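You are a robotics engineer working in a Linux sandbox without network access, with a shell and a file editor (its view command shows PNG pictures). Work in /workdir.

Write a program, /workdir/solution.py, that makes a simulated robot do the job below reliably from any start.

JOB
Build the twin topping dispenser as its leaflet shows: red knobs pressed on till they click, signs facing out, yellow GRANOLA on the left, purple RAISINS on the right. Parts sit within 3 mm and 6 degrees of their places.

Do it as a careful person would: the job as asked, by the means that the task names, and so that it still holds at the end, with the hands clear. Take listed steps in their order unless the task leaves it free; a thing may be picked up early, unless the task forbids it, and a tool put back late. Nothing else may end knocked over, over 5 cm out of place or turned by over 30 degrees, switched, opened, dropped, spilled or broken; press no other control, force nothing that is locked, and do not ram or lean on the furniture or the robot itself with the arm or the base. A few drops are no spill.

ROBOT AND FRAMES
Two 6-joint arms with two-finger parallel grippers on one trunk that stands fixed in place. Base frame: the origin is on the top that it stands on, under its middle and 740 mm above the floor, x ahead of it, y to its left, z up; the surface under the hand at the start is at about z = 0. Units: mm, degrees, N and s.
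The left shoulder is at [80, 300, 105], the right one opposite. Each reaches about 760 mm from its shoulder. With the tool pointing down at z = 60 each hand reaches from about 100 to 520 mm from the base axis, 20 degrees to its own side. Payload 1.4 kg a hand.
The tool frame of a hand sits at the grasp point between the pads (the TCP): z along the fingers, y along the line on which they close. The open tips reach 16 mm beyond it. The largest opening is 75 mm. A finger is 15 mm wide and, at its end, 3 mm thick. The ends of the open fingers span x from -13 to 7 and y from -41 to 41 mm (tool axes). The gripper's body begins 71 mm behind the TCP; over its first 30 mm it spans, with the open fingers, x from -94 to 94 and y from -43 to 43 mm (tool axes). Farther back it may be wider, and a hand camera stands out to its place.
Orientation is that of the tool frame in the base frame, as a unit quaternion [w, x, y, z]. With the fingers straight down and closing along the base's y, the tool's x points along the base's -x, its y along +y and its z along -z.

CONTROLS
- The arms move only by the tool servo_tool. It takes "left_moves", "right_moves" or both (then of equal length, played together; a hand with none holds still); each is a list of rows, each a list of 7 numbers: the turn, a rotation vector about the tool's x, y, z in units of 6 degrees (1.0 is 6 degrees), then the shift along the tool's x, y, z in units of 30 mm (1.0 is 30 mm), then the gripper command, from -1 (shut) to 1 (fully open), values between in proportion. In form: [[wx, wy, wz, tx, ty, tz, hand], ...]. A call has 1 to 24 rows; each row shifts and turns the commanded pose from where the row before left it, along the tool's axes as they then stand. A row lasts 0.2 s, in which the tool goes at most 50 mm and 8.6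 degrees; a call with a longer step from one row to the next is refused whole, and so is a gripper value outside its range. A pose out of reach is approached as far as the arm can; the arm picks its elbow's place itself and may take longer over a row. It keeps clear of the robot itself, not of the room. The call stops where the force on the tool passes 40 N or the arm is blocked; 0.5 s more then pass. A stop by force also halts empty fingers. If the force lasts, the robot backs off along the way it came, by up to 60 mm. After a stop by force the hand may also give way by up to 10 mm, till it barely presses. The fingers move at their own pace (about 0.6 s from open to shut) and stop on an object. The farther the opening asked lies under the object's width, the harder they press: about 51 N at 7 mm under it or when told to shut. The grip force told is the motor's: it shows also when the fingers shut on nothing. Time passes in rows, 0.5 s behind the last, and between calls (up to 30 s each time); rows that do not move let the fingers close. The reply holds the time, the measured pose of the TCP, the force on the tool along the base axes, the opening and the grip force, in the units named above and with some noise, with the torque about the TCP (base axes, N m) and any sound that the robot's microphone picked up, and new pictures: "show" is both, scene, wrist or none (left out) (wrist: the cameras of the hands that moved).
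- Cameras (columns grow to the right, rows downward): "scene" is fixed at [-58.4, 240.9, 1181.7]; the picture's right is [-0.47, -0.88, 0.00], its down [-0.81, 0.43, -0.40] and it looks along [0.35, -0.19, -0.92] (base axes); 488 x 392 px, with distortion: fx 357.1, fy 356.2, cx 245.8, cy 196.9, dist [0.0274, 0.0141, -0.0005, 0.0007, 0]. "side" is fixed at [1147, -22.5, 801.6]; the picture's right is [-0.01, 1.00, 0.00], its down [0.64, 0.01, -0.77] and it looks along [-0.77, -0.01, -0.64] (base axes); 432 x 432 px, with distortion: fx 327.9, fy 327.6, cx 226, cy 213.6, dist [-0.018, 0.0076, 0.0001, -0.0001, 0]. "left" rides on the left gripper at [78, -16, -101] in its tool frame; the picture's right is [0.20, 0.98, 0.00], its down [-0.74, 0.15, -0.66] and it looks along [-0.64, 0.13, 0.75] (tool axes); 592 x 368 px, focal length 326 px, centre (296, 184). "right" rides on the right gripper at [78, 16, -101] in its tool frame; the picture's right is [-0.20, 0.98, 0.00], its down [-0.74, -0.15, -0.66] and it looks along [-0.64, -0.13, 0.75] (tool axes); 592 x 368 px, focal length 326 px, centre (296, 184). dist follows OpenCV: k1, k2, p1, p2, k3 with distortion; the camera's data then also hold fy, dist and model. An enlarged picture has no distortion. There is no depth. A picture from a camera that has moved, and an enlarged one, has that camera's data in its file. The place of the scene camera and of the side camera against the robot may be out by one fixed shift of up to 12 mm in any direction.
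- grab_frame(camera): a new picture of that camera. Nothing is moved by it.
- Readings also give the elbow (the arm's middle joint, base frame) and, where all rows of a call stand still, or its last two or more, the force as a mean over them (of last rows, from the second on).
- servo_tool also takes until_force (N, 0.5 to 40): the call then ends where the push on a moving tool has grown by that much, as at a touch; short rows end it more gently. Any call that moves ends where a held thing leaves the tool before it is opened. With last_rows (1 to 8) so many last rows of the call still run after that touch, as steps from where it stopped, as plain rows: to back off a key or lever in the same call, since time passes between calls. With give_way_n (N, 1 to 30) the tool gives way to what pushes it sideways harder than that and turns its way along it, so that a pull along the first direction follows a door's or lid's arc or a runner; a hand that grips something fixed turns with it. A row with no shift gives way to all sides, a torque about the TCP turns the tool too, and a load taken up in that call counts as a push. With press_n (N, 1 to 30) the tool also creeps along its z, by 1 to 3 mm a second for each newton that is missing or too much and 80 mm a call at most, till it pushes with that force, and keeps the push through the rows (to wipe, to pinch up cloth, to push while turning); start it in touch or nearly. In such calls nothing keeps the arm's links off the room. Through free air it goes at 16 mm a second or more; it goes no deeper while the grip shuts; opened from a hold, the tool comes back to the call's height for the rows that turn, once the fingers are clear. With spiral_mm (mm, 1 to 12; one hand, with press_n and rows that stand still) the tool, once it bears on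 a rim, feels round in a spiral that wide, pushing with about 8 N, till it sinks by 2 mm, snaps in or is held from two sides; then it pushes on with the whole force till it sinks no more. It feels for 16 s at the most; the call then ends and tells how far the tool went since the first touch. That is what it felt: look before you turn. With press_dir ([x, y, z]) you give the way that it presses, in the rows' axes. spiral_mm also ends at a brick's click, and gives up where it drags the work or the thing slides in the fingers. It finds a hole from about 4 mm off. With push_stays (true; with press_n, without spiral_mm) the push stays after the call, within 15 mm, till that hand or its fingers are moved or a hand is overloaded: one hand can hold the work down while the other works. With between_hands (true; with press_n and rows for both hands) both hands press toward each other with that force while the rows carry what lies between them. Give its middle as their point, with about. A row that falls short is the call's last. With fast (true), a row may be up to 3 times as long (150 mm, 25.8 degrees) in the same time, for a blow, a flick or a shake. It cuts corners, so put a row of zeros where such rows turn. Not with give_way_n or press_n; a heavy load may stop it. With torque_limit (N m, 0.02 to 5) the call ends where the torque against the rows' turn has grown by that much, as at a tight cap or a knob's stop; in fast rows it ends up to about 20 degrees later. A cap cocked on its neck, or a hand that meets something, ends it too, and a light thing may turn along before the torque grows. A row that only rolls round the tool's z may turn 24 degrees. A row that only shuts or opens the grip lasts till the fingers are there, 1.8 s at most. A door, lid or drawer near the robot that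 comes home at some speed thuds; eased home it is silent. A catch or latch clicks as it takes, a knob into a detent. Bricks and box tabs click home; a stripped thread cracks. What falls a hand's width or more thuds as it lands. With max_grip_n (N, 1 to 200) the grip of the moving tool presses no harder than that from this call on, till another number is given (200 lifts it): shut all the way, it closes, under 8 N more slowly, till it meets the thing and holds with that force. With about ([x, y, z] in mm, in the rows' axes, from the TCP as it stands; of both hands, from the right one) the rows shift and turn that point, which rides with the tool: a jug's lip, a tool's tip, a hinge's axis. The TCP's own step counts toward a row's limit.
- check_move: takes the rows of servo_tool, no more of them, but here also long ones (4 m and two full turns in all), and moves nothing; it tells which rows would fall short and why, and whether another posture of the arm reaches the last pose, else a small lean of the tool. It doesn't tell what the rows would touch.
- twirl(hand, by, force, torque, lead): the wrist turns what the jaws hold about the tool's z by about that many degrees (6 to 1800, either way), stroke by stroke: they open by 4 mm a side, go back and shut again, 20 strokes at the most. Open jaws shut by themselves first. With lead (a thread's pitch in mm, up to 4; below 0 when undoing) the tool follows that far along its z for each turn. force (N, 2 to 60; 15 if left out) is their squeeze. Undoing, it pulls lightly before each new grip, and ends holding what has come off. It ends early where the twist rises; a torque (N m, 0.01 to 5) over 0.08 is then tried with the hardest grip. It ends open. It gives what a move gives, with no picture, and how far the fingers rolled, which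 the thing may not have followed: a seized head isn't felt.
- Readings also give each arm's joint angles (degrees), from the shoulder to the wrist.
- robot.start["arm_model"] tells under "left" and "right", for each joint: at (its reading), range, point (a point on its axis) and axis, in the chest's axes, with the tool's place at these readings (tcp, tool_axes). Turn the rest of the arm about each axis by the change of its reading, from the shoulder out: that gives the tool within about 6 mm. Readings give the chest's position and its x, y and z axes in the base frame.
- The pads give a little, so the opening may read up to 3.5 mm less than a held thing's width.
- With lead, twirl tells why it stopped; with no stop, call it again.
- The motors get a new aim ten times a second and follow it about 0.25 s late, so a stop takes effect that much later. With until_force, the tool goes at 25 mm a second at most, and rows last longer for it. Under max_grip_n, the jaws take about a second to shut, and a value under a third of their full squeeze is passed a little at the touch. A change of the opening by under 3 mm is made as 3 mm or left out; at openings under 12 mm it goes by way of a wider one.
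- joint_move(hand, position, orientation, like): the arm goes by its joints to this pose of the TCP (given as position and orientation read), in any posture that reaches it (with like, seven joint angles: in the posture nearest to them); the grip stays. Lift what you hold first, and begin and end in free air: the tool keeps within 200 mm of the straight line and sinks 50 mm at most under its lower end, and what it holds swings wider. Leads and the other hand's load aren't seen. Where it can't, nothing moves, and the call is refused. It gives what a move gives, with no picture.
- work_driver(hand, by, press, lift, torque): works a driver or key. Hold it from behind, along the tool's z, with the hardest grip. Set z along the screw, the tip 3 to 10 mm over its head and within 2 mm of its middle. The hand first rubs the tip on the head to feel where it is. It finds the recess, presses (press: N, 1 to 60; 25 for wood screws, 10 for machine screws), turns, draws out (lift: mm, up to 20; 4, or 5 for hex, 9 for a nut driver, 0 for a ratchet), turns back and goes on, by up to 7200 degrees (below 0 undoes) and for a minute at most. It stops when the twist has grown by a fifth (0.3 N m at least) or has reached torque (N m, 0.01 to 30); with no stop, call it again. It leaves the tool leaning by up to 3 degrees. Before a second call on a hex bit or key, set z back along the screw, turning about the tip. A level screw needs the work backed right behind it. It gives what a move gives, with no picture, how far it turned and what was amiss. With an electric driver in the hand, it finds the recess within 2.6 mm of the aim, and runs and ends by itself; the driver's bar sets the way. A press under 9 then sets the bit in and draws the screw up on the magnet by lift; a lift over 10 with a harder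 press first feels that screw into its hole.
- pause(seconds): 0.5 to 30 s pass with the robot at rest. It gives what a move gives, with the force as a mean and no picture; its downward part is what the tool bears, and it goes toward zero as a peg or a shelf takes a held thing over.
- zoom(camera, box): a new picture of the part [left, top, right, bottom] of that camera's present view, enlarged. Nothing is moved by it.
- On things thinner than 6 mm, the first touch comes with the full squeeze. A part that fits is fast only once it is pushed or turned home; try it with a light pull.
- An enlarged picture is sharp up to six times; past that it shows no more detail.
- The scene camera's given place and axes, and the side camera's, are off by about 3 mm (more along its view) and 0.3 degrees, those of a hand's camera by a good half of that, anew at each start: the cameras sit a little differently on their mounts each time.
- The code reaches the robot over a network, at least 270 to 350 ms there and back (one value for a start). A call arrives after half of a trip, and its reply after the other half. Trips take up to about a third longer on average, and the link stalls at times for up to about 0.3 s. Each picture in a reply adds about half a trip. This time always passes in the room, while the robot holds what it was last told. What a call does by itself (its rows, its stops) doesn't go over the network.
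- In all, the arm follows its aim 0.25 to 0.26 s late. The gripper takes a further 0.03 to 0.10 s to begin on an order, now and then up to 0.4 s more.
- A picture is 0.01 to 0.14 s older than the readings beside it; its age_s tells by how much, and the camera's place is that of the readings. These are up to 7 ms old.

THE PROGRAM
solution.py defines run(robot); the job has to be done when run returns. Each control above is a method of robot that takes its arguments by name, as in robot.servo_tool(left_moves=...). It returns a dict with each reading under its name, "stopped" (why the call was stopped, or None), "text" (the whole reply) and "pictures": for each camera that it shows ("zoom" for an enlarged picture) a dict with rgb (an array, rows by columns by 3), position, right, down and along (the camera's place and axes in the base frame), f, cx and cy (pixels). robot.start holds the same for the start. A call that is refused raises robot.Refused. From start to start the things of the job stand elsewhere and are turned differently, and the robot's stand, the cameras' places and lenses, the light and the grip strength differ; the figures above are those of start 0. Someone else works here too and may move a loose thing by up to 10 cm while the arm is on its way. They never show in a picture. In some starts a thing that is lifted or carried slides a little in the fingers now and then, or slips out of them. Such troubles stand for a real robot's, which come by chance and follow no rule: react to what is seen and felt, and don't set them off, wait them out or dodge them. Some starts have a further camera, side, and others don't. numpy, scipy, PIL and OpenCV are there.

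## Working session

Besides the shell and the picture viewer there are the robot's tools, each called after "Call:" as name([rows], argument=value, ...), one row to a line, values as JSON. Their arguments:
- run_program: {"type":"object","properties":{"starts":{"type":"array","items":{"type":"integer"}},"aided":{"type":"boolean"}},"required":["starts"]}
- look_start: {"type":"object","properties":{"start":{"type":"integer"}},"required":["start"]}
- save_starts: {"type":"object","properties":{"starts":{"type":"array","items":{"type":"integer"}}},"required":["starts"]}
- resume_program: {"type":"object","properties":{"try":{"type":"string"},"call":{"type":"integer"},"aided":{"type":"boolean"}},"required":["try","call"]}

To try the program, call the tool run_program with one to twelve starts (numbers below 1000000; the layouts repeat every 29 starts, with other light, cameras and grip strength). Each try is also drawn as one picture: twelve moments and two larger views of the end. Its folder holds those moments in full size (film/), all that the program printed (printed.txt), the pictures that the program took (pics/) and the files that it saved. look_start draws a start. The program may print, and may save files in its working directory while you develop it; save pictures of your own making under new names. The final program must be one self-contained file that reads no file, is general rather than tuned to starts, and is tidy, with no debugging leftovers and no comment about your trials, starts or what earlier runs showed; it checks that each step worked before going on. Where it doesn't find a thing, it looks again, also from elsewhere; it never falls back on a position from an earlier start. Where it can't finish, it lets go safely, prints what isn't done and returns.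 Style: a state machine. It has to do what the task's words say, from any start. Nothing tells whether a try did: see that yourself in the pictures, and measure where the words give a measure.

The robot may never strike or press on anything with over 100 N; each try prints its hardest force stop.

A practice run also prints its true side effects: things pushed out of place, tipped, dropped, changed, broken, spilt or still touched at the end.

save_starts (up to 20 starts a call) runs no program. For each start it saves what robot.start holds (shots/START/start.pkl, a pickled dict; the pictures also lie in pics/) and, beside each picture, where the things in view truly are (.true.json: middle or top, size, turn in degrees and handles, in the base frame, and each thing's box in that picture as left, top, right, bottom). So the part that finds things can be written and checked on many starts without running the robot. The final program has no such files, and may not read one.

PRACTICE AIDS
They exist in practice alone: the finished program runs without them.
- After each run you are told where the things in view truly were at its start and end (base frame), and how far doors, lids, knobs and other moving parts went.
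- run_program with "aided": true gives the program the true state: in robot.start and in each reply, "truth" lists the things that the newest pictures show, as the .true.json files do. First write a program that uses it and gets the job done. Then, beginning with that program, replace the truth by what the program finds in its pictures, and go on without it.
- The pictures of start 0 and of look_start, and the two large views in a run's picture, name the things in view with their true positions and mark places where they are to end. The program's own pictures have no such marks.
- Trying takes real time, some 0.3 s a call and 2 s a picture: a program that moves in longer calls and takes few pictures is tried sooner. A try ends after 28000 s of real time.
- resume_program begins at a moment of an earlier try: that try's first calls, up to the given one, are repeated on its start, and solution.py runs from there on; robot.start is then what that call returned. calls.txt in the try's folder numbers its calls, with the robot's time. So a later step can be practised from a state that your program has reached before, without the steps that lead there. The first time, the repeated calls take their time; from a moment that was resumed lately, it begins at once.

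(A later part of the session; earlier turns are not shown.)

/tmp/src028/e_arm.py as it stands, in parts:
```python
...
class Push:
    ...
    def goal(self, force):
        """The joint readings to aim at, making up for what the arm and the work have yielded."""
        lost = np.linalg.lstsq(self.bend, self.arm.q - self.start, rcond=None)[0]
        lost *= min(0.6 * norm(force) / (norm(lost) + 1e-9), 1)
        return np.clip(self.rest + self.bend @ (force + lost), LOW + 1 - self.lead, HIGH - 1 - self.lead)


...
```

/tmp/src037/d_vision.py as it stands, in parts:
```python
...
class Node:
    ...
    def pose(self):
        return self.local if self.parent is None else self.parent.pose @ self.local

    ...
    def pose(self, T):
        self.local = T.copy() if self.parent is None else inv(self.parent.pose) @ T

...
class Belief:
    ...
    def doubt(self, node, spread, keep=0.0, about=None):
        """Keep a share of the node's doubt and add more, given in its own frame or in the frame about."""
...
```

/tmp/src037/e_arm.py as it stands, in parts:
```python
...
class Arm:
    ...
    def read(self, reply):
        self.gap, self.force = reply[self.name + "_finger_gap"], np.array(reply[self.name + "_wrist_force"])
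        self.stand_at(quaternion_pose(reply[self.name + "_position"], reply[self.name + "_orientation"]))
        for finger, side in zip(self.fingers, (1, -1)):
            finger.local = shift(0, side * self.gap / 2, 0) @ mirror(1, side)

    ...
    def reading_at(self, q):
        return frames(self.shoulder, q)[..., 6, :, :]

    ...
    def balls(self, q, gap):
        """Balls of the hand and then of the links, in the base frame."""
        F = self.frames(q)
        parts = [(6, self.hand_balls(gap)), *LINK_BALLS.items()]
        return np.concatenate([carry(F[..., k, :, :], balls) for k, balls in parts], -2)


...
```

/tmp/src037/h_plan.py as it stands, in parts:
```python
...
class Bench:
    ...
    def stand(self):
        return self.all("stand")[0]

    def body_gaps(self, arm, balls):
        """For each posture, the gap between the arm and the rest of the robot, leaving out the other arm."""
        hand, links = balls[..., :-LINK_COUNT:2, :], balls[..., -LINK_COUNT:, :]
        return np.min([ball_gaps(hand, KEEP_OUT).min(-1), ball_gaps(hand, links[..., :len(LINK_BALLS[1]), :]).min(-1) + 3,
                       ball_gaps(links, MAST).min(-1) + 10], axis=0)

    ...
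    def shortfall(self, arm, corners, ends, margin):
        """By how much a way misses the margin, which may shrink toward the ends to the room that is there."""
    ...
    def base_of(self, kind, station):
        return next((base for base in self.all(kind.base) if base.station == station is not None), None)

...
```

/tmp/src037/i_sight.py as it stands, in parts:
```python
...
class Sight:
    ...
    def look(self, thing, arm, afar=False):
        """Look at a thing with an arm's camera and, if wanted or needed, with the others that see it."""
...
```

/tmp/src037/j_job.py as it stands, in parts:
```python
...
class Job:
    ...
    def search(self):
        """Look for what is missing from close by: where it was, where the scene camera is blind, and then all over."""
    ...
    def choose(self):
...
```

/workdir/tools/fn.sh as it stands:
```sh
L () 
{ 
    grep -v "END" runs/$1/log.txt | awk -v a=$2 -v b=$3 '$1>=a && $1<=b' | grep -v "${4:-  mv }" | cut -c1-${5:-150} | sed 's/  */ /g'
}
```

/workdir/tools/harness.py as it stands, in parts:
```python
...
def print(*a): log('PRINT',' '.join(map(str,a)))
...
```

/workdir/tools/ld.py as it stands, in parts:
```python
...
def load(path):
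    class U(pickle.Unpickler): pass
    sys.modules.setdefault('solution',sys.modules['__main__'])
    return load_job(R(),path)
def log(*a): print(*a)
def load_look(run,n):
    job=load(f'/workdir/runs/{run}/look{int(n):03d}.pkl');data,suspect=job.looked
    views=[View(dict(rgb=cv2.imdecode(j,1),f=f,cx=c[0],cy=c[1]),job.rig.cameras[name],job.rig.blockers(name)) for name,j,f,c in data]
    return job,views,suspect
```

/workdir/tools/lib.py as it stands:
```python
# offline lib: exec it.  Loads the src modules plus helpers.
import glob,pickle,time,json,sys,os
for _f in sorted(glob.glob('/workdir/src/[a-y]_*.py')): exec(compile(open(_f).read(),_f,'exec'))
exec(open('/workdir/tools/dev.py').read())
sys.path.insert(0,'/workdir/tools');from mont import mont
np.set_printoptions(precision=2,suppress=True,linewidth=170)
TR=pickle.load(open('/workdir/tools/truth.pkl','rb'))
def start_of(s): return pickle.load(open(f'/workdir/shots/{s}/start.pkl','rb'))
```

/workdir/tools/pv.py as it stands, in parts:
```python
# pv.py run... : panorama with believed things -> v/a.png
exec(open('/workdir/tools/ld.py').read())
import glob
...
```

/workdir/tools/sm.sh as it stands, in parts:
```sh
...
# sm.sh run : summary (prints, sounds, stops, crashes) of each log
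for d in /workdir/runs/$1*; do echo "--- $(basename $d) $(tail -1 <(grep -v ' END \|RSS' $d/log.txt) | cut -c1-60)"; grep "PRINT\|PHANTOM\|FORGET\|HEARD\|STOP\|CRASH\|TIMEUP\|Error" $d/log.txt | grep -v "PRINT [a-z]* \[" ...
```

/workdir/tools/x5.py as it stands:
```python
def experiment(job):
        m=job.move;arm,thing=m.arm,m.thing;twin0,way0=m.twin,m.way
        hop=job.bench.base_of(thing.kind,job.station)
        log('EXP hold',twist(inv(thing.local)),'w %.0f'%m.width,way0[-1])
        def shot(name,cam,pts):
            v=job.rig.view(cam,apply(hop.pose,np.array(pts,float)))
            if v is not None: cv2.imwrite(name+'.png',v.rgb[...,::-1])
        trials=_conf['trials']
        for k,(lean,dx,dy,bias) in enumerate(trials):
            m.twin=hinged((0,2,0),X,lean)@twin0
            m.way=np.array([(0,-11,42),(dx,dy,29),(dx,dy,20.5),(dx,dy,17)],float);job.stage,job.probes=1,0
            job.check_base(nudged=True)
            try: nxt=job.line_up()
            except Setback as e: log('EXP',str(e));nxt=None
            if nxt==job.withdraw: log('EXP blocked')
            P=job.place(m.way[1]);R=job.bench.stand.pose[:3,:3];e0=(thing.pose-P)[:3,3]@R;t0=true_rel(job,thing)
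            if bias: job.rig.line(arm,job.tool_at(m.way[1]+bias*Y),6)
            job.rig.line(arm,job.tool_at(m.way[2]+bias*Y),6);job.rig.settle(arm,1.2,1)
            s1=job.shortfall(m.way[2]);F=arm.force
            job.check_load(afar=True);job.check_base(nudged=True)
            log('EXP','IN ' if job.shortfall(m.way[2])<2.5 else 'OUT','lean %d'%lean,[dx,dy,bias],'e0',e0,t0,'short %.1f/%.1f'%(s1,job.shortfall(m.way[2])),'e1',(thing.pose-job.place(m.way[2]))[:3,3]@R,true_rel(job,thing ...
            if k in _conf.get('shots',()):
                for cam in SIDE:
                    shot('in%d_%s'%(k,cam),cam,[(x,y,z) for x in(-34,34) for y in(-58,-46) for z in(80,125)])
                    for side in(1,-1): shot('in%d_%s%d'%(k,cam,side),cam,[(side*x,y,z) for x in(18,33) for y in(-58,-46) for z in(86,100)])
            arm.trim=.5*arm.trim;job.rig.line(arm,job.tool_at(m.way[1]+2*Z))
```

View /workdir/runs/037_start60/film.png

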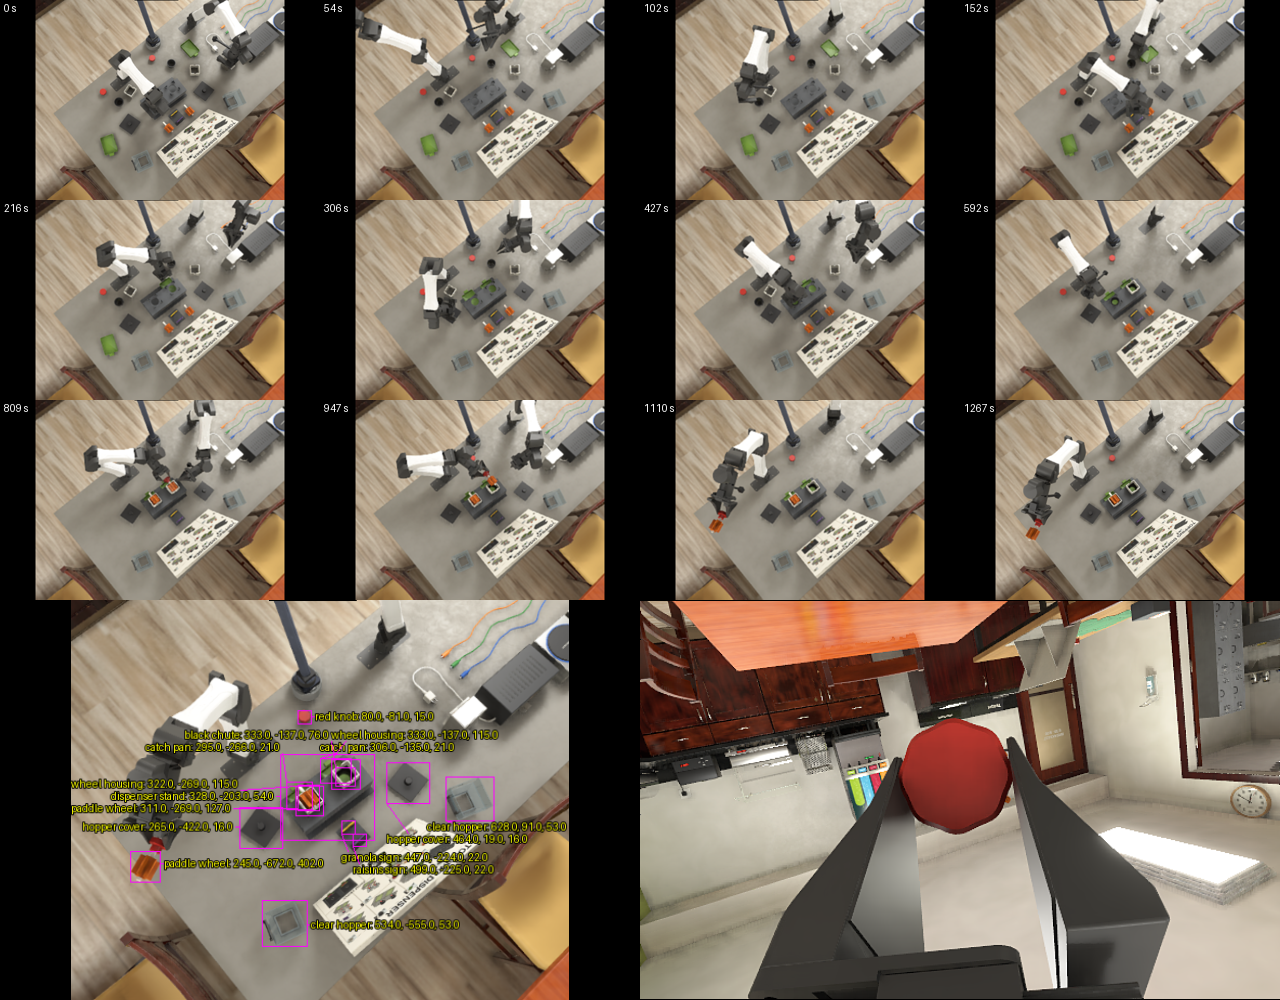

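```bash
cd /workdir && . tools/fn.sh; L 037_start60 766 832 "xxxx" 150 | grep -v "look\|miss"; sed -n '515,548p' runs/037_start60/calls.txt | cut -c1-200
```

```text
 766.3 c501 mv r n1 lag [-0.2 0.1 0.2 -0.5 -0.1 -0.0] F [0.2 1.8 1.3] gap 41.0
 766.3 c504 == insert knob right st 0 cost 0.3 w 42 [ 0.0 -32.0 0.0] [ 0.0 -4.0 0.0] cpu 88
 769.8 c505 mv r n4 lag [-0.2 -0.0 0.3 0.3 0.9 0.8] F [-0.6 0.5 0.8] gap 41.0
 770.8 c506 mv r n1 lag [-0.0 -0.1 -0.3 -0.5 0.4 0.1] F [ 0.6 0.2 -2.2] gap 41.0
 772.2 c507 mv r n3 lag [-0.0 -0.1 -0.4 -0.2 0.3 -0.1] F [-0.5 2.8 0.8] gap 41.0
 772.2 c507 == brace knob right st 0 cost 0.3 w 42 [ 0.0 -32.0 0.0] [ 0.0 -4.0 0.0] cpu 88
 776.2 c509 mv l n14 lag [ 0.1 0.0 0.1 0.7 0.4 -1.4] F [ 1.8 -1.3 0.9] gap 0.0
 778.7 c511 mv l n5 lag [-0.2 0.1 -0.3 0.1 -0.3 -1.5] F [0.0 0.8 2.3] gap 0.0
 781.2 c513 mv l n7 lag [ 6.2 5.4 2.3 -7.4 11.6 -39.5] F [-0.3 0.7 9.1] gap 0.0
 784.1 c515 mv l n9 lag [ 15.6 12.1 4.7 -23.8 34.4 -89.3] F [-0.7 0.3 17.9] gap 0.0
 786.7 c517 mv l n7 lag [ 22.2 15.9 6.0 -41.2 52.4 -116.6] F [-1.1 0.1 23.7] gap 0.0
 786.7 c517 == press knob right st 0 cost 0.3 w 42 [ 0.0 -32.0 0.0] [ 0.0 -4.0 0.0] cpu 88
 788.4 c519 mv r n3 lag [-0.5 -0.4 -0.9 0.6 -3.4 -0.7] F [-2.9 -0.8 0.4] gap 41.0
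 790.4 c521 mv r n4 lag [ -2.0 -1.2 -3.2 6.8 -11.3 -2.9] F [-7.8 1.3 5.4] gap 41.0
 792.1 c523 mv r n3 lag [ -2.8 -1.8 -4.2 10.1 -15.1 -3.1] F [-9.9 1.2 6.5] gap 41.0
 793.6 c525 mv r n2 lag [ -3.3 -2.1 -5.1 12.0 -18.7 -3.9] F [-16.1 2.3 9.5] gap 41.0
 795.3 c527 mv r n3 lag [ -3.9 -2.9 -6.1 13.9 -23.4 -2.9] F [-15.3 1.3 8.6] gap 41.0
 798.8 c529 mv r n12 lag [ -4.8 -3.1 -7.3 15.9 -27.3 -6.2] F [-18.3 3.7 11.6] gap 41.0
 802.1 c531 mv r n11 lag [ -5.3 -3.5 -8.1 17.4 -30.7 -6.8] F [-21.4 2.6 12.3] gap 41.0
 805.4 c533 mv r n11 lag [ -6.1 -3.9 -9.0 19.2 -35.2 -8.1] F [-20.1 4.4 11.9] gap 41.0
 808.7 c535 mv r n11 lag [ -7.2 -4.1 -10.0 20.7 -39.2 -8.9] F [-21.4 1.6 13.5] gap 41.0
 812.0 c537 mv r n11 lag [ -7.7 -4.6 -10.9 22.8 -42.0 -9.3] F [-22.4 2.8 14.0] gap 41.0
 814.3 c538 mv r n7 lag [ 0.0 -0.2 -0.2 0.2 -0.6 0.1] F [ 0.8 -0.7 -1.8] gap 41.0
 817.4 c539 mv l n11 lag [ 0.3 0.3 0.3 -1.3 -0.0 -1.7] F [-3.6 1.5 -1.0] gap 0.0
 819.2 c540 mv l n5 lag [-0.3 -0.4 -0.1 -0.9 -0.5 1.9] F [-0.6 -0.1 -0.1] gap 0.0
 822.7 c544 mv r n4 lag [-0.7 2.2 1.5 -7.8 -1.0 -7.3] F [ 3.5 2.3 -0.6] gap 41.0
 822.7 c544 == carry knob right st 0 cost 0.3 w 42 [ 0.0 -32.0 0.0] [ 0.0 -4.0 0.0] cpu 89
 828.3 c547 mv l n18 lag [-0.2 0.3 -0.1 -1.9 0.7 0.8] F [0.4 0.4 1.4] gap 0.0
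 828.3 c547 == line_up knob right st 0 cost 0.3 w 42 [ 0.0 -32.0 0.0] [ 0.0 -4.0 0.0] cpu 89
 829.3 c548 mv r n1 lag [-1.0 2.2 1.4 -7.5 -0.6 -7.9] F [2.1 0.9 1.1] gap 41.0
 829.3 c548 == withdraw knob right st 0 cost 0.3 w 42 [ 0.0 -32.0 0.0] [ 0.0 -4.0 0.0] cpu 89
 830.3 c549 mv r n1 lag [-1.0 2.5 1.6 -7.4 -0.7 -7.8] F [ 2.4 -0.6 0.7] gap 41.0
 830.3 c549 == line_up knob right st 0 cost 0.3 w 42 [ 0.0 -32.0 0.0] [ 0.0 -4.0 0.0] cpu 89
 831.3 c550 mv r n1 lag [-0.9 2.4 1.5 -7.3 -0.8 -7.8] F [3.3 0.1 0.8] gap 41.0
 831.3 c550 == withdraw knob right st 0 cost 0.3 w 42 [ 0.0 -32.0 0.0] [ 0.0 -4.0 0.0] cpu 89
515 784.1 s servo_tool
516 784.4 s check_move
517 786.7 s servo_tool
518 787.0 s check_move
519 788.4 s servo_tool
520 788.8 s check_move
521 790.4 s servo_tool
522 790.7 s check_move
523 792.1 s servo_tool
524 792.4 s check_move
525 793.6 s servo_tool
526 793.9 s check_move
527 795.3 s servo_tool
528 795.6 s check_move
529 798.8 s servo_tool
530 799.1 s check_move
531 802.1 s servo_tool
532 802.4 s check_move
533 805.4 s servo_tool
534 805.7 s check_move
535 808.7 s servo_tool
536 809.0 s check_move
537 812.0 s servo_tool
538 814.3 s servo_tool
539 817.4 s servo_tool
540 819.2 s servo_tool
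541 819.5 s grab_frame
542 820.0 s zoom
543 820.4 s zoom
544 822.7 s servo_tool
545 823.0 s grab_frame
546 823.7 s check_move
547 828.3 s servo_tool
548 829.3 s servo_tool
```

```bash
cd /workdir && cat > /tmp/k2.py <<'E'
exec(open('/workdir/tools/ld.py').read())
import glob
for d in sorted(glob.glob('/workdir/runs/03[67]_*')):
    L=open(d+'/log.txt').read().split('\n')
    for i,l in enumerate(L):
        if '== press knob' in l:
            j=i+1;h=l.split()[5][0];mv=[];snap=''
            while '==' not in L[j]:
                if ' mv '+h in L[j]: mv.append(L[j])
                if 'HEARD' in L[j]: snap='snap@%d'%len(mv)
                j+=1
            k=j
            while 'look' not in L[k]: k+=1
            if not snap:
                k=j
                while 'look' not in L[k]: k-=1
            n=int(re.search(r'look(\d+)',L[k])[1])
            try: job=load(d+'/look%03d.pkl'%n)
            except Exception as e: print(e);continue
            s0=job.shortfall(np.zeros(3))
            print(d[-11:],l.split()[0],snap,re.sub(' +',' ',mv[-1].split('lag')[1]),'look',n,'short %.1f'%s0)
E
cat tools/ld.py; python /tmp/k2.py
```

```text
# offline: exec it; load(path) gives a job from a pickle with current sources
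exec(open('/workdir/tools/lib.py').read())
_src=open('/workdir/tools/harness.py').read()
exec(_src[_src.index('def save_job'):_src.index('def run(')].replace("_T[1]=n","pass"))
import io
class R:
    class Refused(Exception): pass
def load(path):
    class U(pickle.Unpickler): pass
    sys.modules.setdefault('solution',sys.modules['__main__'])
    return load_job(R(),path)
def log(*a): print(*a)
def load_look(run,n):
    job=load(f'/workdir/runs/{run}/look{int(n):03d}.pkl');data,suspect=job.looked
    views=[View(dict(rgb=cv2.imdecode(j,1),f=f,cx=c[0],cy=c[1]),job.rig.cameras[name],job.rig.blockers(name)) for name,j,f,c in data]
    return job,views,suspectTraceback (most recent call last):
  File "/tmp/k2.py", line 20, in <module>
    s0=job.shortfall(np.zeros(3))
  File "/workdir/src/j_job.py", line 456, in shortfall
    return (self.move.thing.pose - self.place(offset))[:3, 3] @ self.move.target.out
                                   ~~~~~~~~~~^^^^^^^^
  File "/workdir/src/j_job.py", line 376, in place
    if site.station is None:
       ^^^^^^^^^^^^
AttributeError: 'NoneType' object has no attribute 'station'
```

```bash
cd /workdir && cat tools/lk.py; python tools/lk.py 037_start60 3 1.2 99r 97r
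```

```text
# montage of looks (re-fitted with current sources): lk.py rundir cols scale n[:view[:x,y,w,h]] ...   (n with suffix b = before the fit, r = raw)
exec(open('/workdir/tools/ld.py').read())
d,cols,sc=sys.argv[1],int(sys.argv[2]),float(sys.argv[3]);ims=[]
for a in sys.argv[4:]:
    n,*rest=a.split(':');job,views,sus=load_look(d,n.rstrip('br'))
    if n[-1] not in 'br':
        L=sus.local if sus else None;fit,ch=job.sight.study(views,sus);print(end="" if ch is None else "CHANGE %s "%twist(ch))
        if sus: print(n,sus.kind.name,twist(inv(L)@sus.local),fit.seen[sus],round(fit.support[sus],2))
    for k,v in enumerate(views):
        if rest and str(k) not in rest[0]: continue
        im=draw(v,job.bench.things if n[-1]!='r' else [],job.sight.hiders(),scale=sc,gain=1.3,gap=6)
        if len(rest)>1: x,y,w,h=(int(float(t)*sc) for t in rest[1].split(','));im=im[y:y+h,x:x+w].copy()
        cv2.putText(im,n,(3,14),0,.5,(255,255,255),1);ims.append(im)
mont(ims,'/workdir/v/a.png',cols)
```

```bash
cd /workdir && sed -i 's/s0=job.shortfall(np.zeros(3))/kn=job.carrier.load if job.carrier else None\n            if kn is None: continue\n            s0=-(kn.pose-job.bench.seat(kn.kind,job.station))[:3,3]@job.bench.stand.pose[:3,1]/' /tmp/k2.py; python /tmp/k2.py
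```

```text
036_start32 1317.2 snap@5  [ 0.2 0.7 -0.2 -2.3 1.6 -0.2] F [-2.7 -2.3 -3.2] gap 40.8 look 142 short 2.2
036_start32 1494.9 snap@5  [ 0.4 0.1 -0.4 -0.6 0.7 -0.7] F [ 0.6 -1.9 -0.9] gap 40.8 look 158 short 2.9
036_start34 785.4 snap@5  [ 0.2 0.2 -0.2 -0.8 -1.3 -0.6] F [ 1.0 -0.7 -2.2] gap 40.9 look 92 short 4.1
036_start34 873.1 snap@6  [-0.4 0.5 -0.1 -1.9 -1.9 -2.8] F [2.0 2.0 0.8] gap 40.6 look 101 short 3.1
036_start35 792.5 snap@5  [-0.3 0.3 0.4 -0.5 -0.5 -0.7] F [ 1.3 0.3 -1.8] gap 40.9 look 95 short 4.1
036_start35 951.3 snap@5  [-0.0 0.4 0.1 -1.2 -0.9 0.3] F [ 0.2 -0.4 -1.5] gap 40.5 look 111 short 2.3
036_start37 728.4 snap@4  [-0.3 0.5 0.4 -0.6 -0.4 -1.6] F [-0.1 0.9 -3.6] gap 40.7 look 93 short 3.8
036_start37 827.6 snap@6  [ 1.0 0.1 0.1 -2.2 2.1 -2.5] F [ 2.9 -0.2 -0.9] gap 40.7 look 103 short 2.9
036_start44 719.9 snap@5  [ 0.4 0.3 0.1 -0.6 0.8 -0.2] F [ 0.8 -0.9 -1.1] gap 41.0 look 99 short 2.3
036_start44 822.1 snap@5  [ 0.4 0.5 -0.1 -0.3 0.9 -2.5] F [2.2 0.4 1.2] gap 40.6 look 108 short 2.8
036_start51 1059.0 snap@5  [-0.1 -0.6 0.3 0.7 0.5 -0.6] F [-0.6 0.6 -1.0] gap 40.9 look 136 short 3.3
036_start51 1224.2 snap@5  [ 0.1 -0.5 -0.2 2.6 -1.1 -1.5] F [-2.1 1.2 -3.2] gap 40.3 look 154 short 1.9
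036_start88 780.1   [ 25.1 6.6 0.4 -36.8 22.3 -146.5] F [ 3.6 22.9 15.0] gap 40.6 look 106 short 3.4
036_start88 1019.0   [-0.5 -0.0 -0.0 0.1 0.9 5.7] F [-3.0 5.2 -1.2] gap 40.6 look 119 short -4.5
036_start88 1052.4   [-0.3 0.1 0.1 0.1 -0.6 0.5] F [-0.9 1.1 0.2] gap 40.5 look 122 short 2.7
036_start88 1109.1   [-0.2 0.1 0.0 0.9 1.1 0.8] F [-3.9 5.4 -1.5] gap 40.5 look 124 short 3.7
036_start88 1228.8 snap@5  [ 0.8 0.5 0.1 -0.2 3.9 -0.9] F [-0.1 0.5 -1.8] gap 40.5 look 132 short 0.9
036_start88 1381.2 snap@3  [ 0.4 0.0 0.1 -0.7 1.3 -0.1] F [-1.3 -1.3 -2.6] gap 41.0 look 148 short 3.4
037_start39 854.8 snap@5  [ 0.3 0.2 -0.1 -1.3 1.0 -0.8] F [ 0.0 -2.0 -0.2] gap 40.6 look 106 short 3.4
037_start39 1006.4 snap@5  [ 0.4 0.7 -0.1 -1.6 0.4 -0.8] F [ 1.1 -2.9 0.7] gap 40.3 look 123 short 2.3
037_start40 668.0 snap@6  [-0.8 0.1 0.1 -0.5 -1.3 -2.2] F [ 1.9 -0.5 -2.1] gap 40.8 look 94 short 3.9
037_start40 781.0 snap@5  [-0.4 -0.1 0.0 -0.6 -1.1 0.2] F [0.3 3.2 0.5] gap 40.8 look 104 short 3.5
037_start42 774.8 snap@5  [ 0.4 -0.1 -0.1 -0.8 0.4 -0.4] F [ 1.8 3.2 -2.4] gap 40.8 look 99 short 3.9
037_start42 860.2 snap@5  [ 0.8 -0.1 0.3 -1.2 2.5 -2.5] F [ 2.7 -0.4 -2.4] gap 41.1 look 108 short 3.9
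037_start45 1006.2 snap@7  [-0.4 0.0 0.2 -0.5 -2.1 -2.5] F [0.0 0.7 0.3] gap 40.5 look 110 short 2.9
037_start45 1111.2 snap@6  [-0.4 0.1 -0.2 1.5 -1.6 -1.8] F [1.7 2.0 1.0] gap 40.5 look 120 short 2.9
037_start47 812.2 snap@4  [ 0.0 0.7 0.2 -1.8 0.2 -2.0] F [ 1.3 1.5 -2.2] gap 41.1 look 108 short 2.8
037_start47 915.0   [-0.5 -0.1 0.2 0.5 -0.3 -1.3] F [-0.4 1.9 0.9] gap 40.3 look 121 short 6.3
037_start47 990.0 snap@6  [-1.1 0.4 0.2 -2.1 -0.7 -4.6] F [-0.5 4.0 0.8] gap 40.3 look 128 short 3.8
037_start48 1070.6 snap@5  [-0.0 0.2 -0.1 -2.1 1.4 -0.7] F [ 0.7 1.2 -2.0] gap 40.3 look 118 short 2.0
037_start48 1219.1 snap@5  [-0.1 1.0 -0.1 -1.4 -0.4 -1.1] F [-1.2 -1.3 -1.6] gap 40.3 look 134 short 2.4
037_start50 784.3 snap@5  [ 0.8 0.6 -0.2 -1.2 2.2 -3.2] F [ 1.8 0.0 -0.2] gap 40.6 look 102 short 3.1
037_start50 888.3 snap@5  [ 0.1 0.1 -0.7 -0.5 -1.9 -1.2] F [ 1.9 0.5 -2.0] gap 40.6 look 114 short 3.8
037_start60 786.7   [-0.7 2.2 1.5 -7.8 -1.0 -7.3] F [ 3.5 2.3 -0.6] gap 41.0 look 99 short 4.3
```

View /workdir/v/a.png

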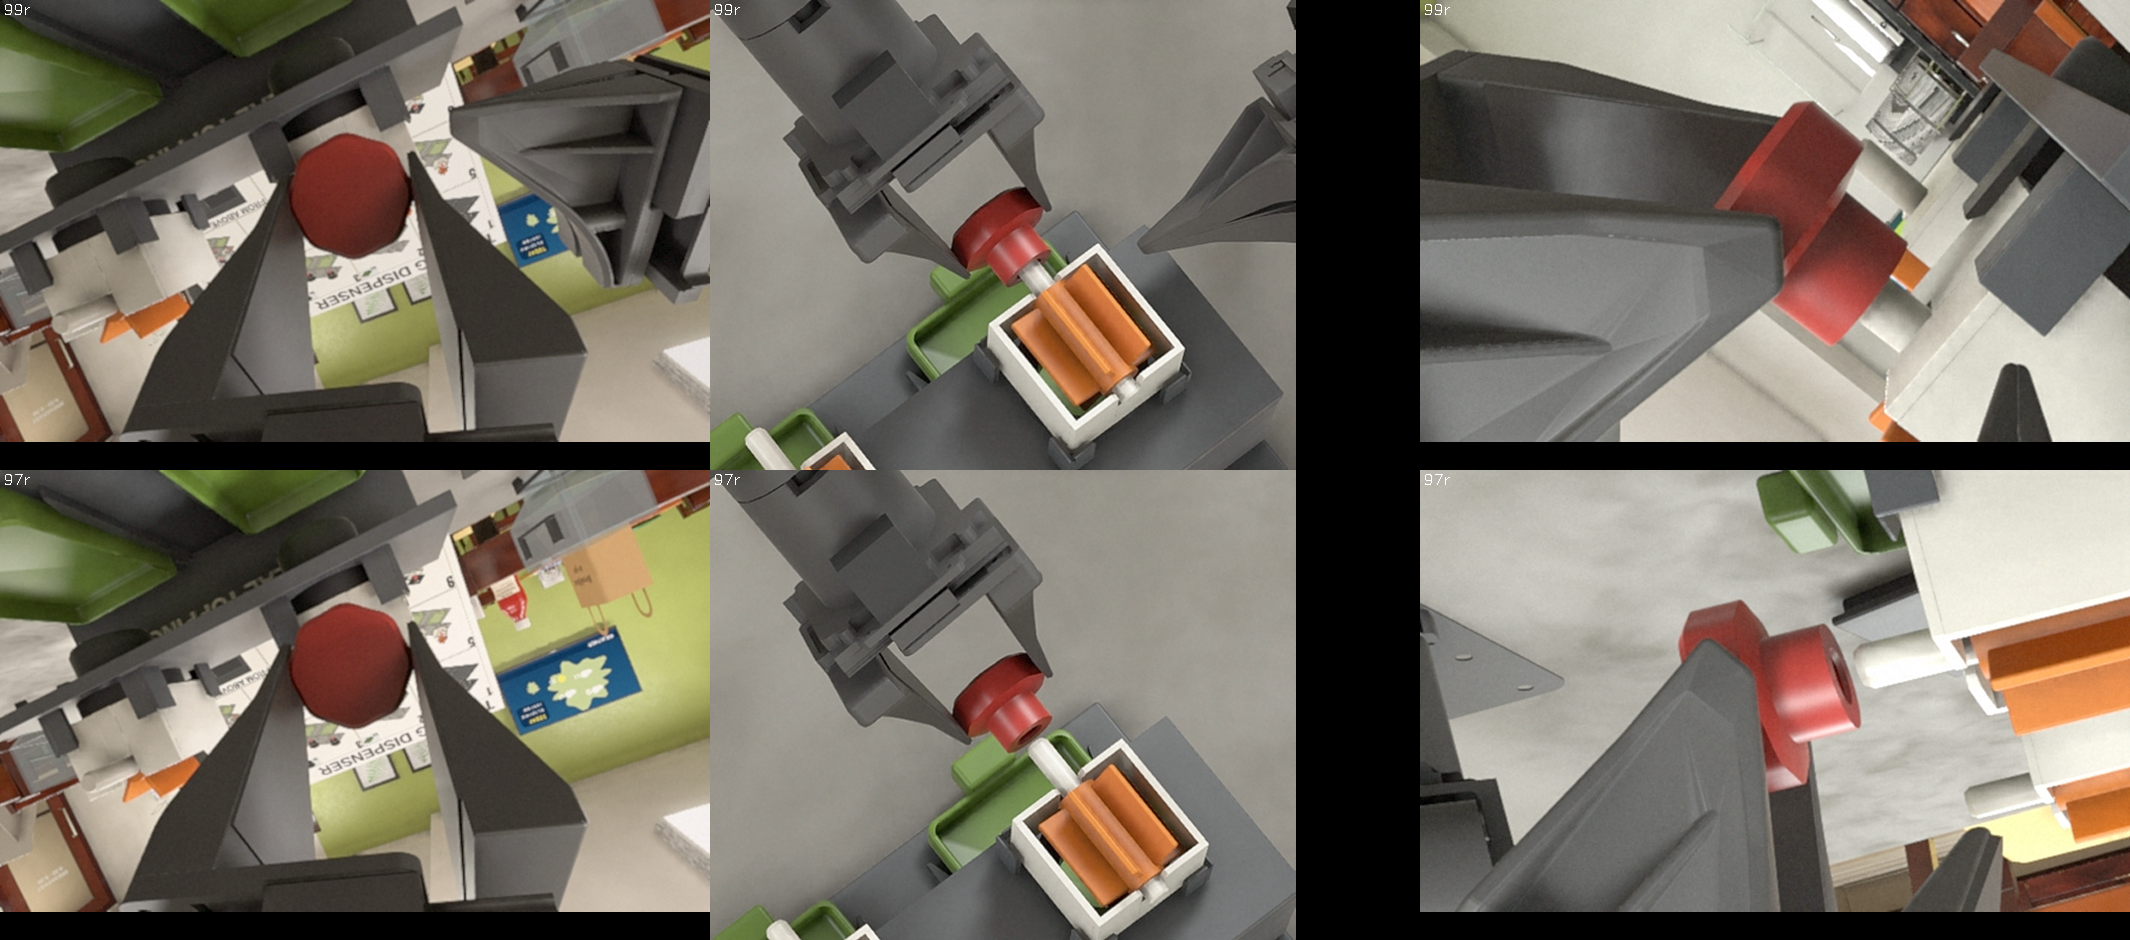

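```bash
cd /workdir && cat > /tmp/k3.py <<'E'
exec(open('/workdir/tools/ld.py').read())
import glob
for d in sorted(glob.glob('/workdir/runs/037_*'))+['/workdir/runs/036_start88']:
    M=pickle.load(open(d+'/moves.pkl','rb'));job=load(d+'/job_end.pkl');ax=job.bench.stand.pose[:3,:3]
    F=[re.search(r'F \[(.*?)\]',l)[1] for l in open(d+'/log.txt') if ' mv ' in l]
    assert len(F)==len(M)
    out=[];prev=None
    for k,m in enumerate(M):
        if m[-1]=='insert' and m[-2]: ref=m
        if m[-1]=='press' and m[0]==ref[0]:
            a=job.rig.arms[m[0]];p=(a.reading_at(m[4])[:3,3]-a.reading_at(ref[3])[:3,3])@ax;f=np.array(F[k].split(),float)@ax
            if prev is None or k>prev+1: out.append('\n  '+m[0][0])
            out.append('%.1f/%.1f(%.0f)'%(p[1],p[2],-f[1]));prev=k
    print(d[-11:],' '.join(out))
E
python /tmp/k3.py
```

```text
037_start39 
  l 5.6/-1.9(3) 6.1/-2.7(8) 6.5/-3.2(10) 6.7/-3.7(11) 7.0/-4.2(15) 7.7/-4.3(15) 1.5/0.8(-0) 
  l 6.9/-1.1(5) 7.9/-1.9(8) 8.3/-2.2(10) 9.4/-3.0(16) 9.7/-3.1(14) 11.0/-3.0(18) 1.6/0.8(-2)
037_start40 
  r 2.2/-2.6(1) 4.5/-3.2(4) 4.9/-4.0(3) 5.6/-4.7(5) 6.1/-6.0(8) 6.3/-5.9(10) 7.4/-5.9(11) 0.5/2.2(-2) 
  r 6.2/-2.2(3) 7.4/-2.9(10) 7.8/-3.4(11) 8.3/-4.0(11) 8.8/-4.3(15) 10.1/-4.7(15) 0.5/-0.2(-0)
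037_start42 
  l 3.3/-1.9(1) 5.1/-2.1(6) 5.4/-2.2(10) 5.8/-2.9(11) 6.0/-4.1(14) 6.8/-3.7(14) 0.8/0.4(-2) 
  l 3.4/-2.3(2) 6.6/-2.0(3) 6.9/-3.1(4) 7.7/-3.6(9) 8.3/-4.5(9) 9.5/-3.8(10) 1.1/2.5(-3)
037_start45 
  r 1.9/-2.4(1) 3.3/-2.7(3) 5.3/-2.6(4) 8.0/-2.5(7) 7.9/-2.9(9) 8.5/-3.0(10) 9.4/-4.1(14) 10.4/-4.5(14) 2.0/2.5(-1) 
  r 3.0/-1.6(1) 6.1/-1.7(1) 6.3/-1.9(6) 6.4/-2.2(9) 6.8/-4.1(12) 6.6/-5.6(14) 7.7/-5.0(17) 1.7/1.8(-2)
037_start47 
  r 3.7/-1.2(-0) 7.0/-2.0(2) 7.2/-2.3(6) 8.0/-2.7(9) 8.6/-2.6(13) 1.8/2.0(-1) 
  r 3.0/-3.3(1) 3.8/-3.8(5) 4.2/-4.0(10) 4.8/-4.0(13) 5.0/-6.0(16) 5.5/-5.9(19) 5.9/-6.8(22) 6.1/-7.3(21) 6.1/-8.1(21) 6.6/-8.3(25) -0.7/1.5(-0) 
  r -14.4/2.3(0) 
  r 4.0/-1.0(1) 7.1/-0.9(3) 7.5/-1.4(3) 8.1/-1.7(7) 8.8/-2.2(9) 9.3/-2.3(11) 10.3/-2.0(14) 2.1/4.6(0)
037_start48 
  l 7.2/-3.0(4) 8.6/-4.6(7) 9.2/-5.1(10) 10.0/-6.7(12) 10.8/-8.1(14) 12.0/-8.0(16) 2.1/0.7(-1) 
  r 7.1/-1.0(4) 7.8/-2.0(7) 8.3/-2.6(12) 9.4/-2.6(17) 9.8/-2.6(15) 10.3/-2.4(14) 1.4/1.1(1)
037_start50 
  l 4.1/-1.5(1) 6.4/-1.9(3) 6.5/-2.2(5) 6.9/-2.3(9) 7.7/-2.1(12) 8.4/-2.8(12) 1.2/3.2(-2) 
  r 2.0/-1.2(2) 5.2/-1.5(2) 6.2/-2.0(9) 6.5/-2.2(9) 7.7/-2.5(13) 9.1/-2.2(20) 0.5/1.2(-2)
037_start60 
  r 4.8/-2.1(3) 5.0/-2.5(8) 5.2/-2.7(10) 5.8/-2.9(16) 6.8/-4.7(15) 7.1/-4.8(19) 7.3/-5.3(22) 7.3/-5.4(20) 7.5/-5.7(21) 7.6/-5.7(23) -0.2/-0.1(-1) 
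  r -6.5/7.6(-3)
036_start88 
  l 2.1/-4.2(2) 3.5/-4.1(2) 4.0/-4.9(14) 4.2/-5.5(16) 4.5/-6.1(16) 4.7/-6.3(11) 5.4/-7.3(19) 5.7/-8.8(19) 6.5/-9.4(22) 7.0/-10.0(23) 7.6/-10.0(21) 8.3/-10.4(23) 
  l -4.3/-3.7(10) 11.4/-24.3(4) 12.9/-30.0(10) 13.5/-30.8(16) 9.1/-2.8(-3) 
  l 9.5/2.2(3) 5.8/-0.2(-1) 3.6/-3.1(-3) 2.4/-5.1(5) 
  l 10.3/-13.1(-2) 12.2/-24.6(9) 13.1/-29.9(9) 13.7/-30.5(14) 14.2/-30.9(16) 14.8/-30.1(14) 15.2/-30.9(18) 15.8/-31.4(22) 16.2/-31.3(20) 16.5/-31.8(29) 17.3/-31.9(25) 17.6/-32.5(33) 2.1/-0.1(-8) 
  l 1.0/-1.5(-7) 1.8/0.8(-3) 0.0/0.3(1) 
  l 8.2/-13.7(3) 12.1/-22.3(6) 13.4/-29.9(9) 13.9/-30.3(11) 14.8/-30.3(12) 14.9/-31.1(20) 15.7/-31.4(22) 16.3/-31.8(22) 17.0/-31.6(22) 17.4/-31.6(22) 1.8/-0.0(5) 
  l 5.1/-1.7(7) 7.0/-1.5(8) 7.6/-2.1(7) 8.0/-2.5(9) 8.5/-2.8(17) 10.2/-3.0(20) 3.9/0.9(0) 
  r 6.5/-0.3(5) 7.1/-1.3(6) 7.8/-1.8(11) 8.9/-2.1(12) 1.3/0.1(-1)
```

```bash
cd /workdir && cat > /tmp/k4.py <<'E'
exec(open('/workdir/tools/ld.py').read())
cases=[('037_start60',99),('037_start47',121),('037_start47',128),('037_start47',108),('037_start39',106),('037_start39',123),('037_start40',94),('037_start40',104),('037_start42',99),('037_start42',108),('037_start45',110),('037_start48',118),('037_start50',102),('037_start50',114)]
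ims=[]
for r,n in cases:
    job,views,kn=load_look(r,n);b=job.bench;wh=b.base_of(kn.kind,job.station);ho=b.base_of(wh.kind,job.station);ax=b.stand.pose[:3,1]
    job.sight.belief.doubt(wh,(1,1,1,2,2,2));job.sight.belief.doubt(kn,(1,1,1,2,2,2))
    fit=job.sight.fit(views)
    print(r,n,[round(v.f) for v in views],'knob-wheel %.1f wheel-housing %.1f'%((kn.pose-wh.pose)[:3,3]@ax,(wh.pose-ho.pose)[:3,3]@ax),'kn %d/%.2f wh %d/%.2f'%(fit.seen[kn],fit.support[kn],fit.seen[wh],fit.support[wh]))
E
python /tmp/k4.py
```

```text
037_start60 99 [326, 2757, 799] knob-wheel -38.9 wheel-housing -1.2 kn 156/0.53 wh 193/0.49
037_start47 121 [326, 2381, 653] knob-wheel -44.1 wheel-housing -1.3 kn 158/0.66 wh 292/0.47
037_start47 128 [326, 2381, 638] knob-wheel -38.1 wheel-housing -3.8 kn 156/0.66 wh 325/0.57
037_start47 108 [326, 2381, 528] knob-wheel -40.5 wheel-housing -0.2 kn 112/0.50 wh 147/0.47
037_start39 106 [326, 749, 2928] knob-wheel -38.3 wheel-housing -1.4 kn 113/0.58 wh 118/0.62
037_start39 123 [326] knob-wheel -39.1 wheel-housing -0.5 kn 56/0.55 wh 56/0.69
037_start40 94 [326, 598, 3117] knob-wheel -38.0 wheel-housing -2.7 kn 143/0.64 wh 226/0.50
037_start40 104 [326, 2540, 773] knob-wheel -38.4 wheel-housing -2.9 kn 137/0.46 wh 215/0.57
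037_start42 99 [326, 3500, 597] knob-wheel -40.9 wheel-housing 1.2 kn 115/0.52 wh 191/0.40
037_start42 108 [326, 3496, 604] knob-wheel -38.3 wheel-housing -1.6 kn 139/0.65 wh 244/0.50
037_start45 110 [326, 690, 2350] knob-wheel -38.0 wheel-housing -1.9 kn 129/0.54 wh 381/0.28
037_start48 118 [326, 2079, 649] knob-wheel -38.5 wheel-housing -0.5 kn 120/0.66 wh 236/0.35
037_start50 102 [326, 634, 2138] knob-wheel -42.5 wheel-housing 0.8 kn 80/0.55 wh 186/0.45
037_start50 114 [326, 2361, 567] knob-wheel -38.6 wheel-housing -1.2 kn 144/0.65 wh 237/0.40
```

```bash
cd /workdir && for d in runs/03[1567]_*; do grep HEARD $d/log.txt | while read t c rest; do n=${c#c}; echo "$(awk -v n=$n '$1==n{print $4}' $d/calls.txt) $rest"; done; done | cut -c1-80 | sort | uniq -c; . tools/fn.sh; L 037_start47 895 945 xxxx 150 | grep -v look | head -40
```

```text
     53 servo_tool HEARD heard: snap
      2 servo_tool HEARD heard: thud
      1 servo_tool HEARD heard: thud, thud
 895.9 c616 mv r n1 lag [-0.0 -0.1 -0.0 0.2 -0.9 -0.7] F [ 0.1 2.2 -0.5] gap 40.3
 895.9 c619 miss [ 0.0 -18.0 0.0] 0.67 [-0.1 -0.0 -0.0 -0.9 -0.3 -0.1] Terr [-0.3 -0.2 0. ] tilt 90/90 yaw -0/0
 895.9 c619 == insert knob right st 0 cost 0.6 w 42 [ 0.0 -32.0 0.0] [ 0.0 -4.0 0.0] cpu 88
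 899.3 c620 mv r n4 lag [-0.2 -0.0 0.1 -0.4 -0.4 -0.2] F [ 0.6 0.8 -0.6] gap 40.3
 900.7 c621 mv r n3 lag [-0.4 0.0 0.1 -0.0 -0.7 -0.3] F [-1.1 -1.8 -0.4] gap 40.3
 900.7 c621 == brace knob right st 0 cost 0.6 w 42 [ 0.0 -32.0 0.0] [ 0.0 -4.0 0.0] cpu 88
 904.1 c623 mv l n11 lag [-0.0 0.3 0.2 -0.8 -0.7 1.9] F [ 1.6 -0.5 1.4] gap 0.0
 905.1 c624 mv l n1 lag [-0.2 -0.4 -0.1 -0.0 0.5 1.0] F [ 0.2 0.7 -0.8] gap 0.0
 907.7 c626 mv l n5 lag [-0.2 -0.2 -0.1 -0.6 0.6 -1.0] F [0.4 0.7 0.3] gap 0.0
 910.0 c628 mv l n6 lag [ 4.7 -3.0 -1.3 2.9 10.7 -27.4] F [-0.2 0.6 8.9] gap 0.0
 912.6 c630 mv l n7 lag [ 12.2 -6.3 -3.5 8.8 29.7 -63.5] F [ 3.4 -0.7 19.4] gap 0.0
 915.0 c632 mv l n6 lag [ 17.2 -9.5 -5.3 14.9 43.4 -89.0] F [-0.4 0.6 25.9] gap 0.0
 915.0 c632 == press knob right st 0 cost 0.6 w 42 [ 0.0 -32.0 0.0] [ 0.0 -4.0 0.0] cpu 88
 916.9 c634 mv r n4 lag [-2.1 0.2 -1.0 1.7 -8.6 -6.7] F [-1.4 0.2 1.2] gap 40.3
 918.9 c636 mv r n4 lag [ -4.5 0.2 -3.0 6.0 -19.0 -14.2] F [-5.3 0.7 3.0] gap 40.3
 920.6 c638 mv r n3 lag [ -5.6 0.2 -4.0 8.6 -24.1 -17.2] F [-10.2 2.3 5.5] gap 40.3
 922.3 c640 mv r n3 lag [ -6.7 -0.1 -5.2 10.5 -29.8 -20.5] F [-13.6 2.8 6.0] gap 40.3
 924.0 c642 mv r n3 lag [ -7.6 0.2 -5.9 12.0 -35.3 -23.6] F [-15.8 0.1 8.2] gap 40.3
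 927.6 c644 mv r n12 lag [ -9.0 0.1 -7.2 13.9 -41.9 -28.1] F [-19.4 0.6 8.9] gap 40.3
 931.2 c646 mv r n12 lag [-10.0 0.0 -8.0 15.2 -47.6 -31.1] F [-21.8 -1.1 9.2] gap 40.3
 934.8 c648 mv r n12 lag [-11.6 0.2 -9.1 16.5 -54.6 -35.8] F [-20.7 -0.7 12.9] gap 40.3
 938.3 c650 mv r n12 lag [-12.9 0.2 -9.9 17.7 -59.9 -38.4] F [-20.9 0.4 12.6] gap 40.3
 941.8 c652 mv r n12 lag [-13.7 0.3 -10.8 18.6 -65.3 -41.2] F [-25.0 2.3 12.1] gap 40.3
 944.3 c653 mv r n8 lag [-0.9 0.1 -0.2 0.8 -2.3 -1.5] F [ 0.5 -1.4 -0.9] gap 40.3
```

```bash
cd /workdir && grep "c83[1-9] TEXT\|c990 TEXT" runs/037_start39/log.txt | cut -c1-420 | awk '!s[$3$4$5$6$7$8$9$10$11$12$13$14$15$16$17$18$19$20$21$22$23$24$25$26$27$28$29$30$31$32$33$34$35$36$37$38]++'; cat > /tmp/k5.py <<'E'
exec(open('/workdir/tools/ld.py').read())
job=load('/workdir/runs/037_start39/job835.pkl');b=job.bench
print([(a.name,q.round()) for a,q in b.taboo])
for a in job.arms: print(a.name,a.goal.round(),a.opening)
def allows(arm,postures,opening):
    print('allows',arm.name,postures.round()[[0,-6]],opening,b.body_gaps(arm,arm.balls(postures,opening)).round());return False
job.rig.allows=allows
for k in range(2):
    print(job.choose().__name__);m=job.move;print(m.thing.kind.name,m.arm.name,m.cost,m.target.station,m.target.pose[:3,3],m.thing.pose[:3,3])
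E
python /tmp/k5.py
```

```text
1333.6 c831 TEXT left hand would fall short: row 5, 12, 13, 14, 15, 16, 17, 18, 19, 20, 21, 22, 23, 24 (row 5: the arm would meet the robot's body; short by 12.0 mm and 2.0 degrees; no clear posture reaches the last pose from here; it does with the tool turned by [-10.0, -18.0, 22.0] degrees about the base axes)
[('left', array([-74.,  18.,  60.,  56., -17.,  30.])), ('left', array([-74.,  18.,  60.,  56., -17.,  30.])), ('left', array([-74.,  18.,  60.,  56., -17.,  30.])), ('left', array([-74.,  18.,  60.,  56., -17.,  30.])), ('left', array([-74.,  18.,  60.,  56., -17.,  30.]))]
left [-113.  -35.   91.   57.   26.  -41.] 14.0
right [ 61. -10.  80.  76.   6. -13.] 14.0
allows left [[-76.  19.  53.  62. -16.  29.]
 [-74.  18.  60.  56. -17.  30.]] 22.0 [134. 140. 138. 139. 141. 140. 136. 138. 138.]
choose
raisins left 29.05922890532037 1 [ 148.23 -159.3   195.05] [ 451.02 -107.84    3.95]
allows left [[-76.  19.  53.  62. -16.  29.]
 [-74.  18.  60.  56. -17.  30.]] 22.0 [134. 140. 138. 139. 141. 139. 137. 138. 138.]
choose
raisins left 33.86439748417664 1 [ 148.23 -159.3   195.05] [ 451.02 -107.84    3.95]
```

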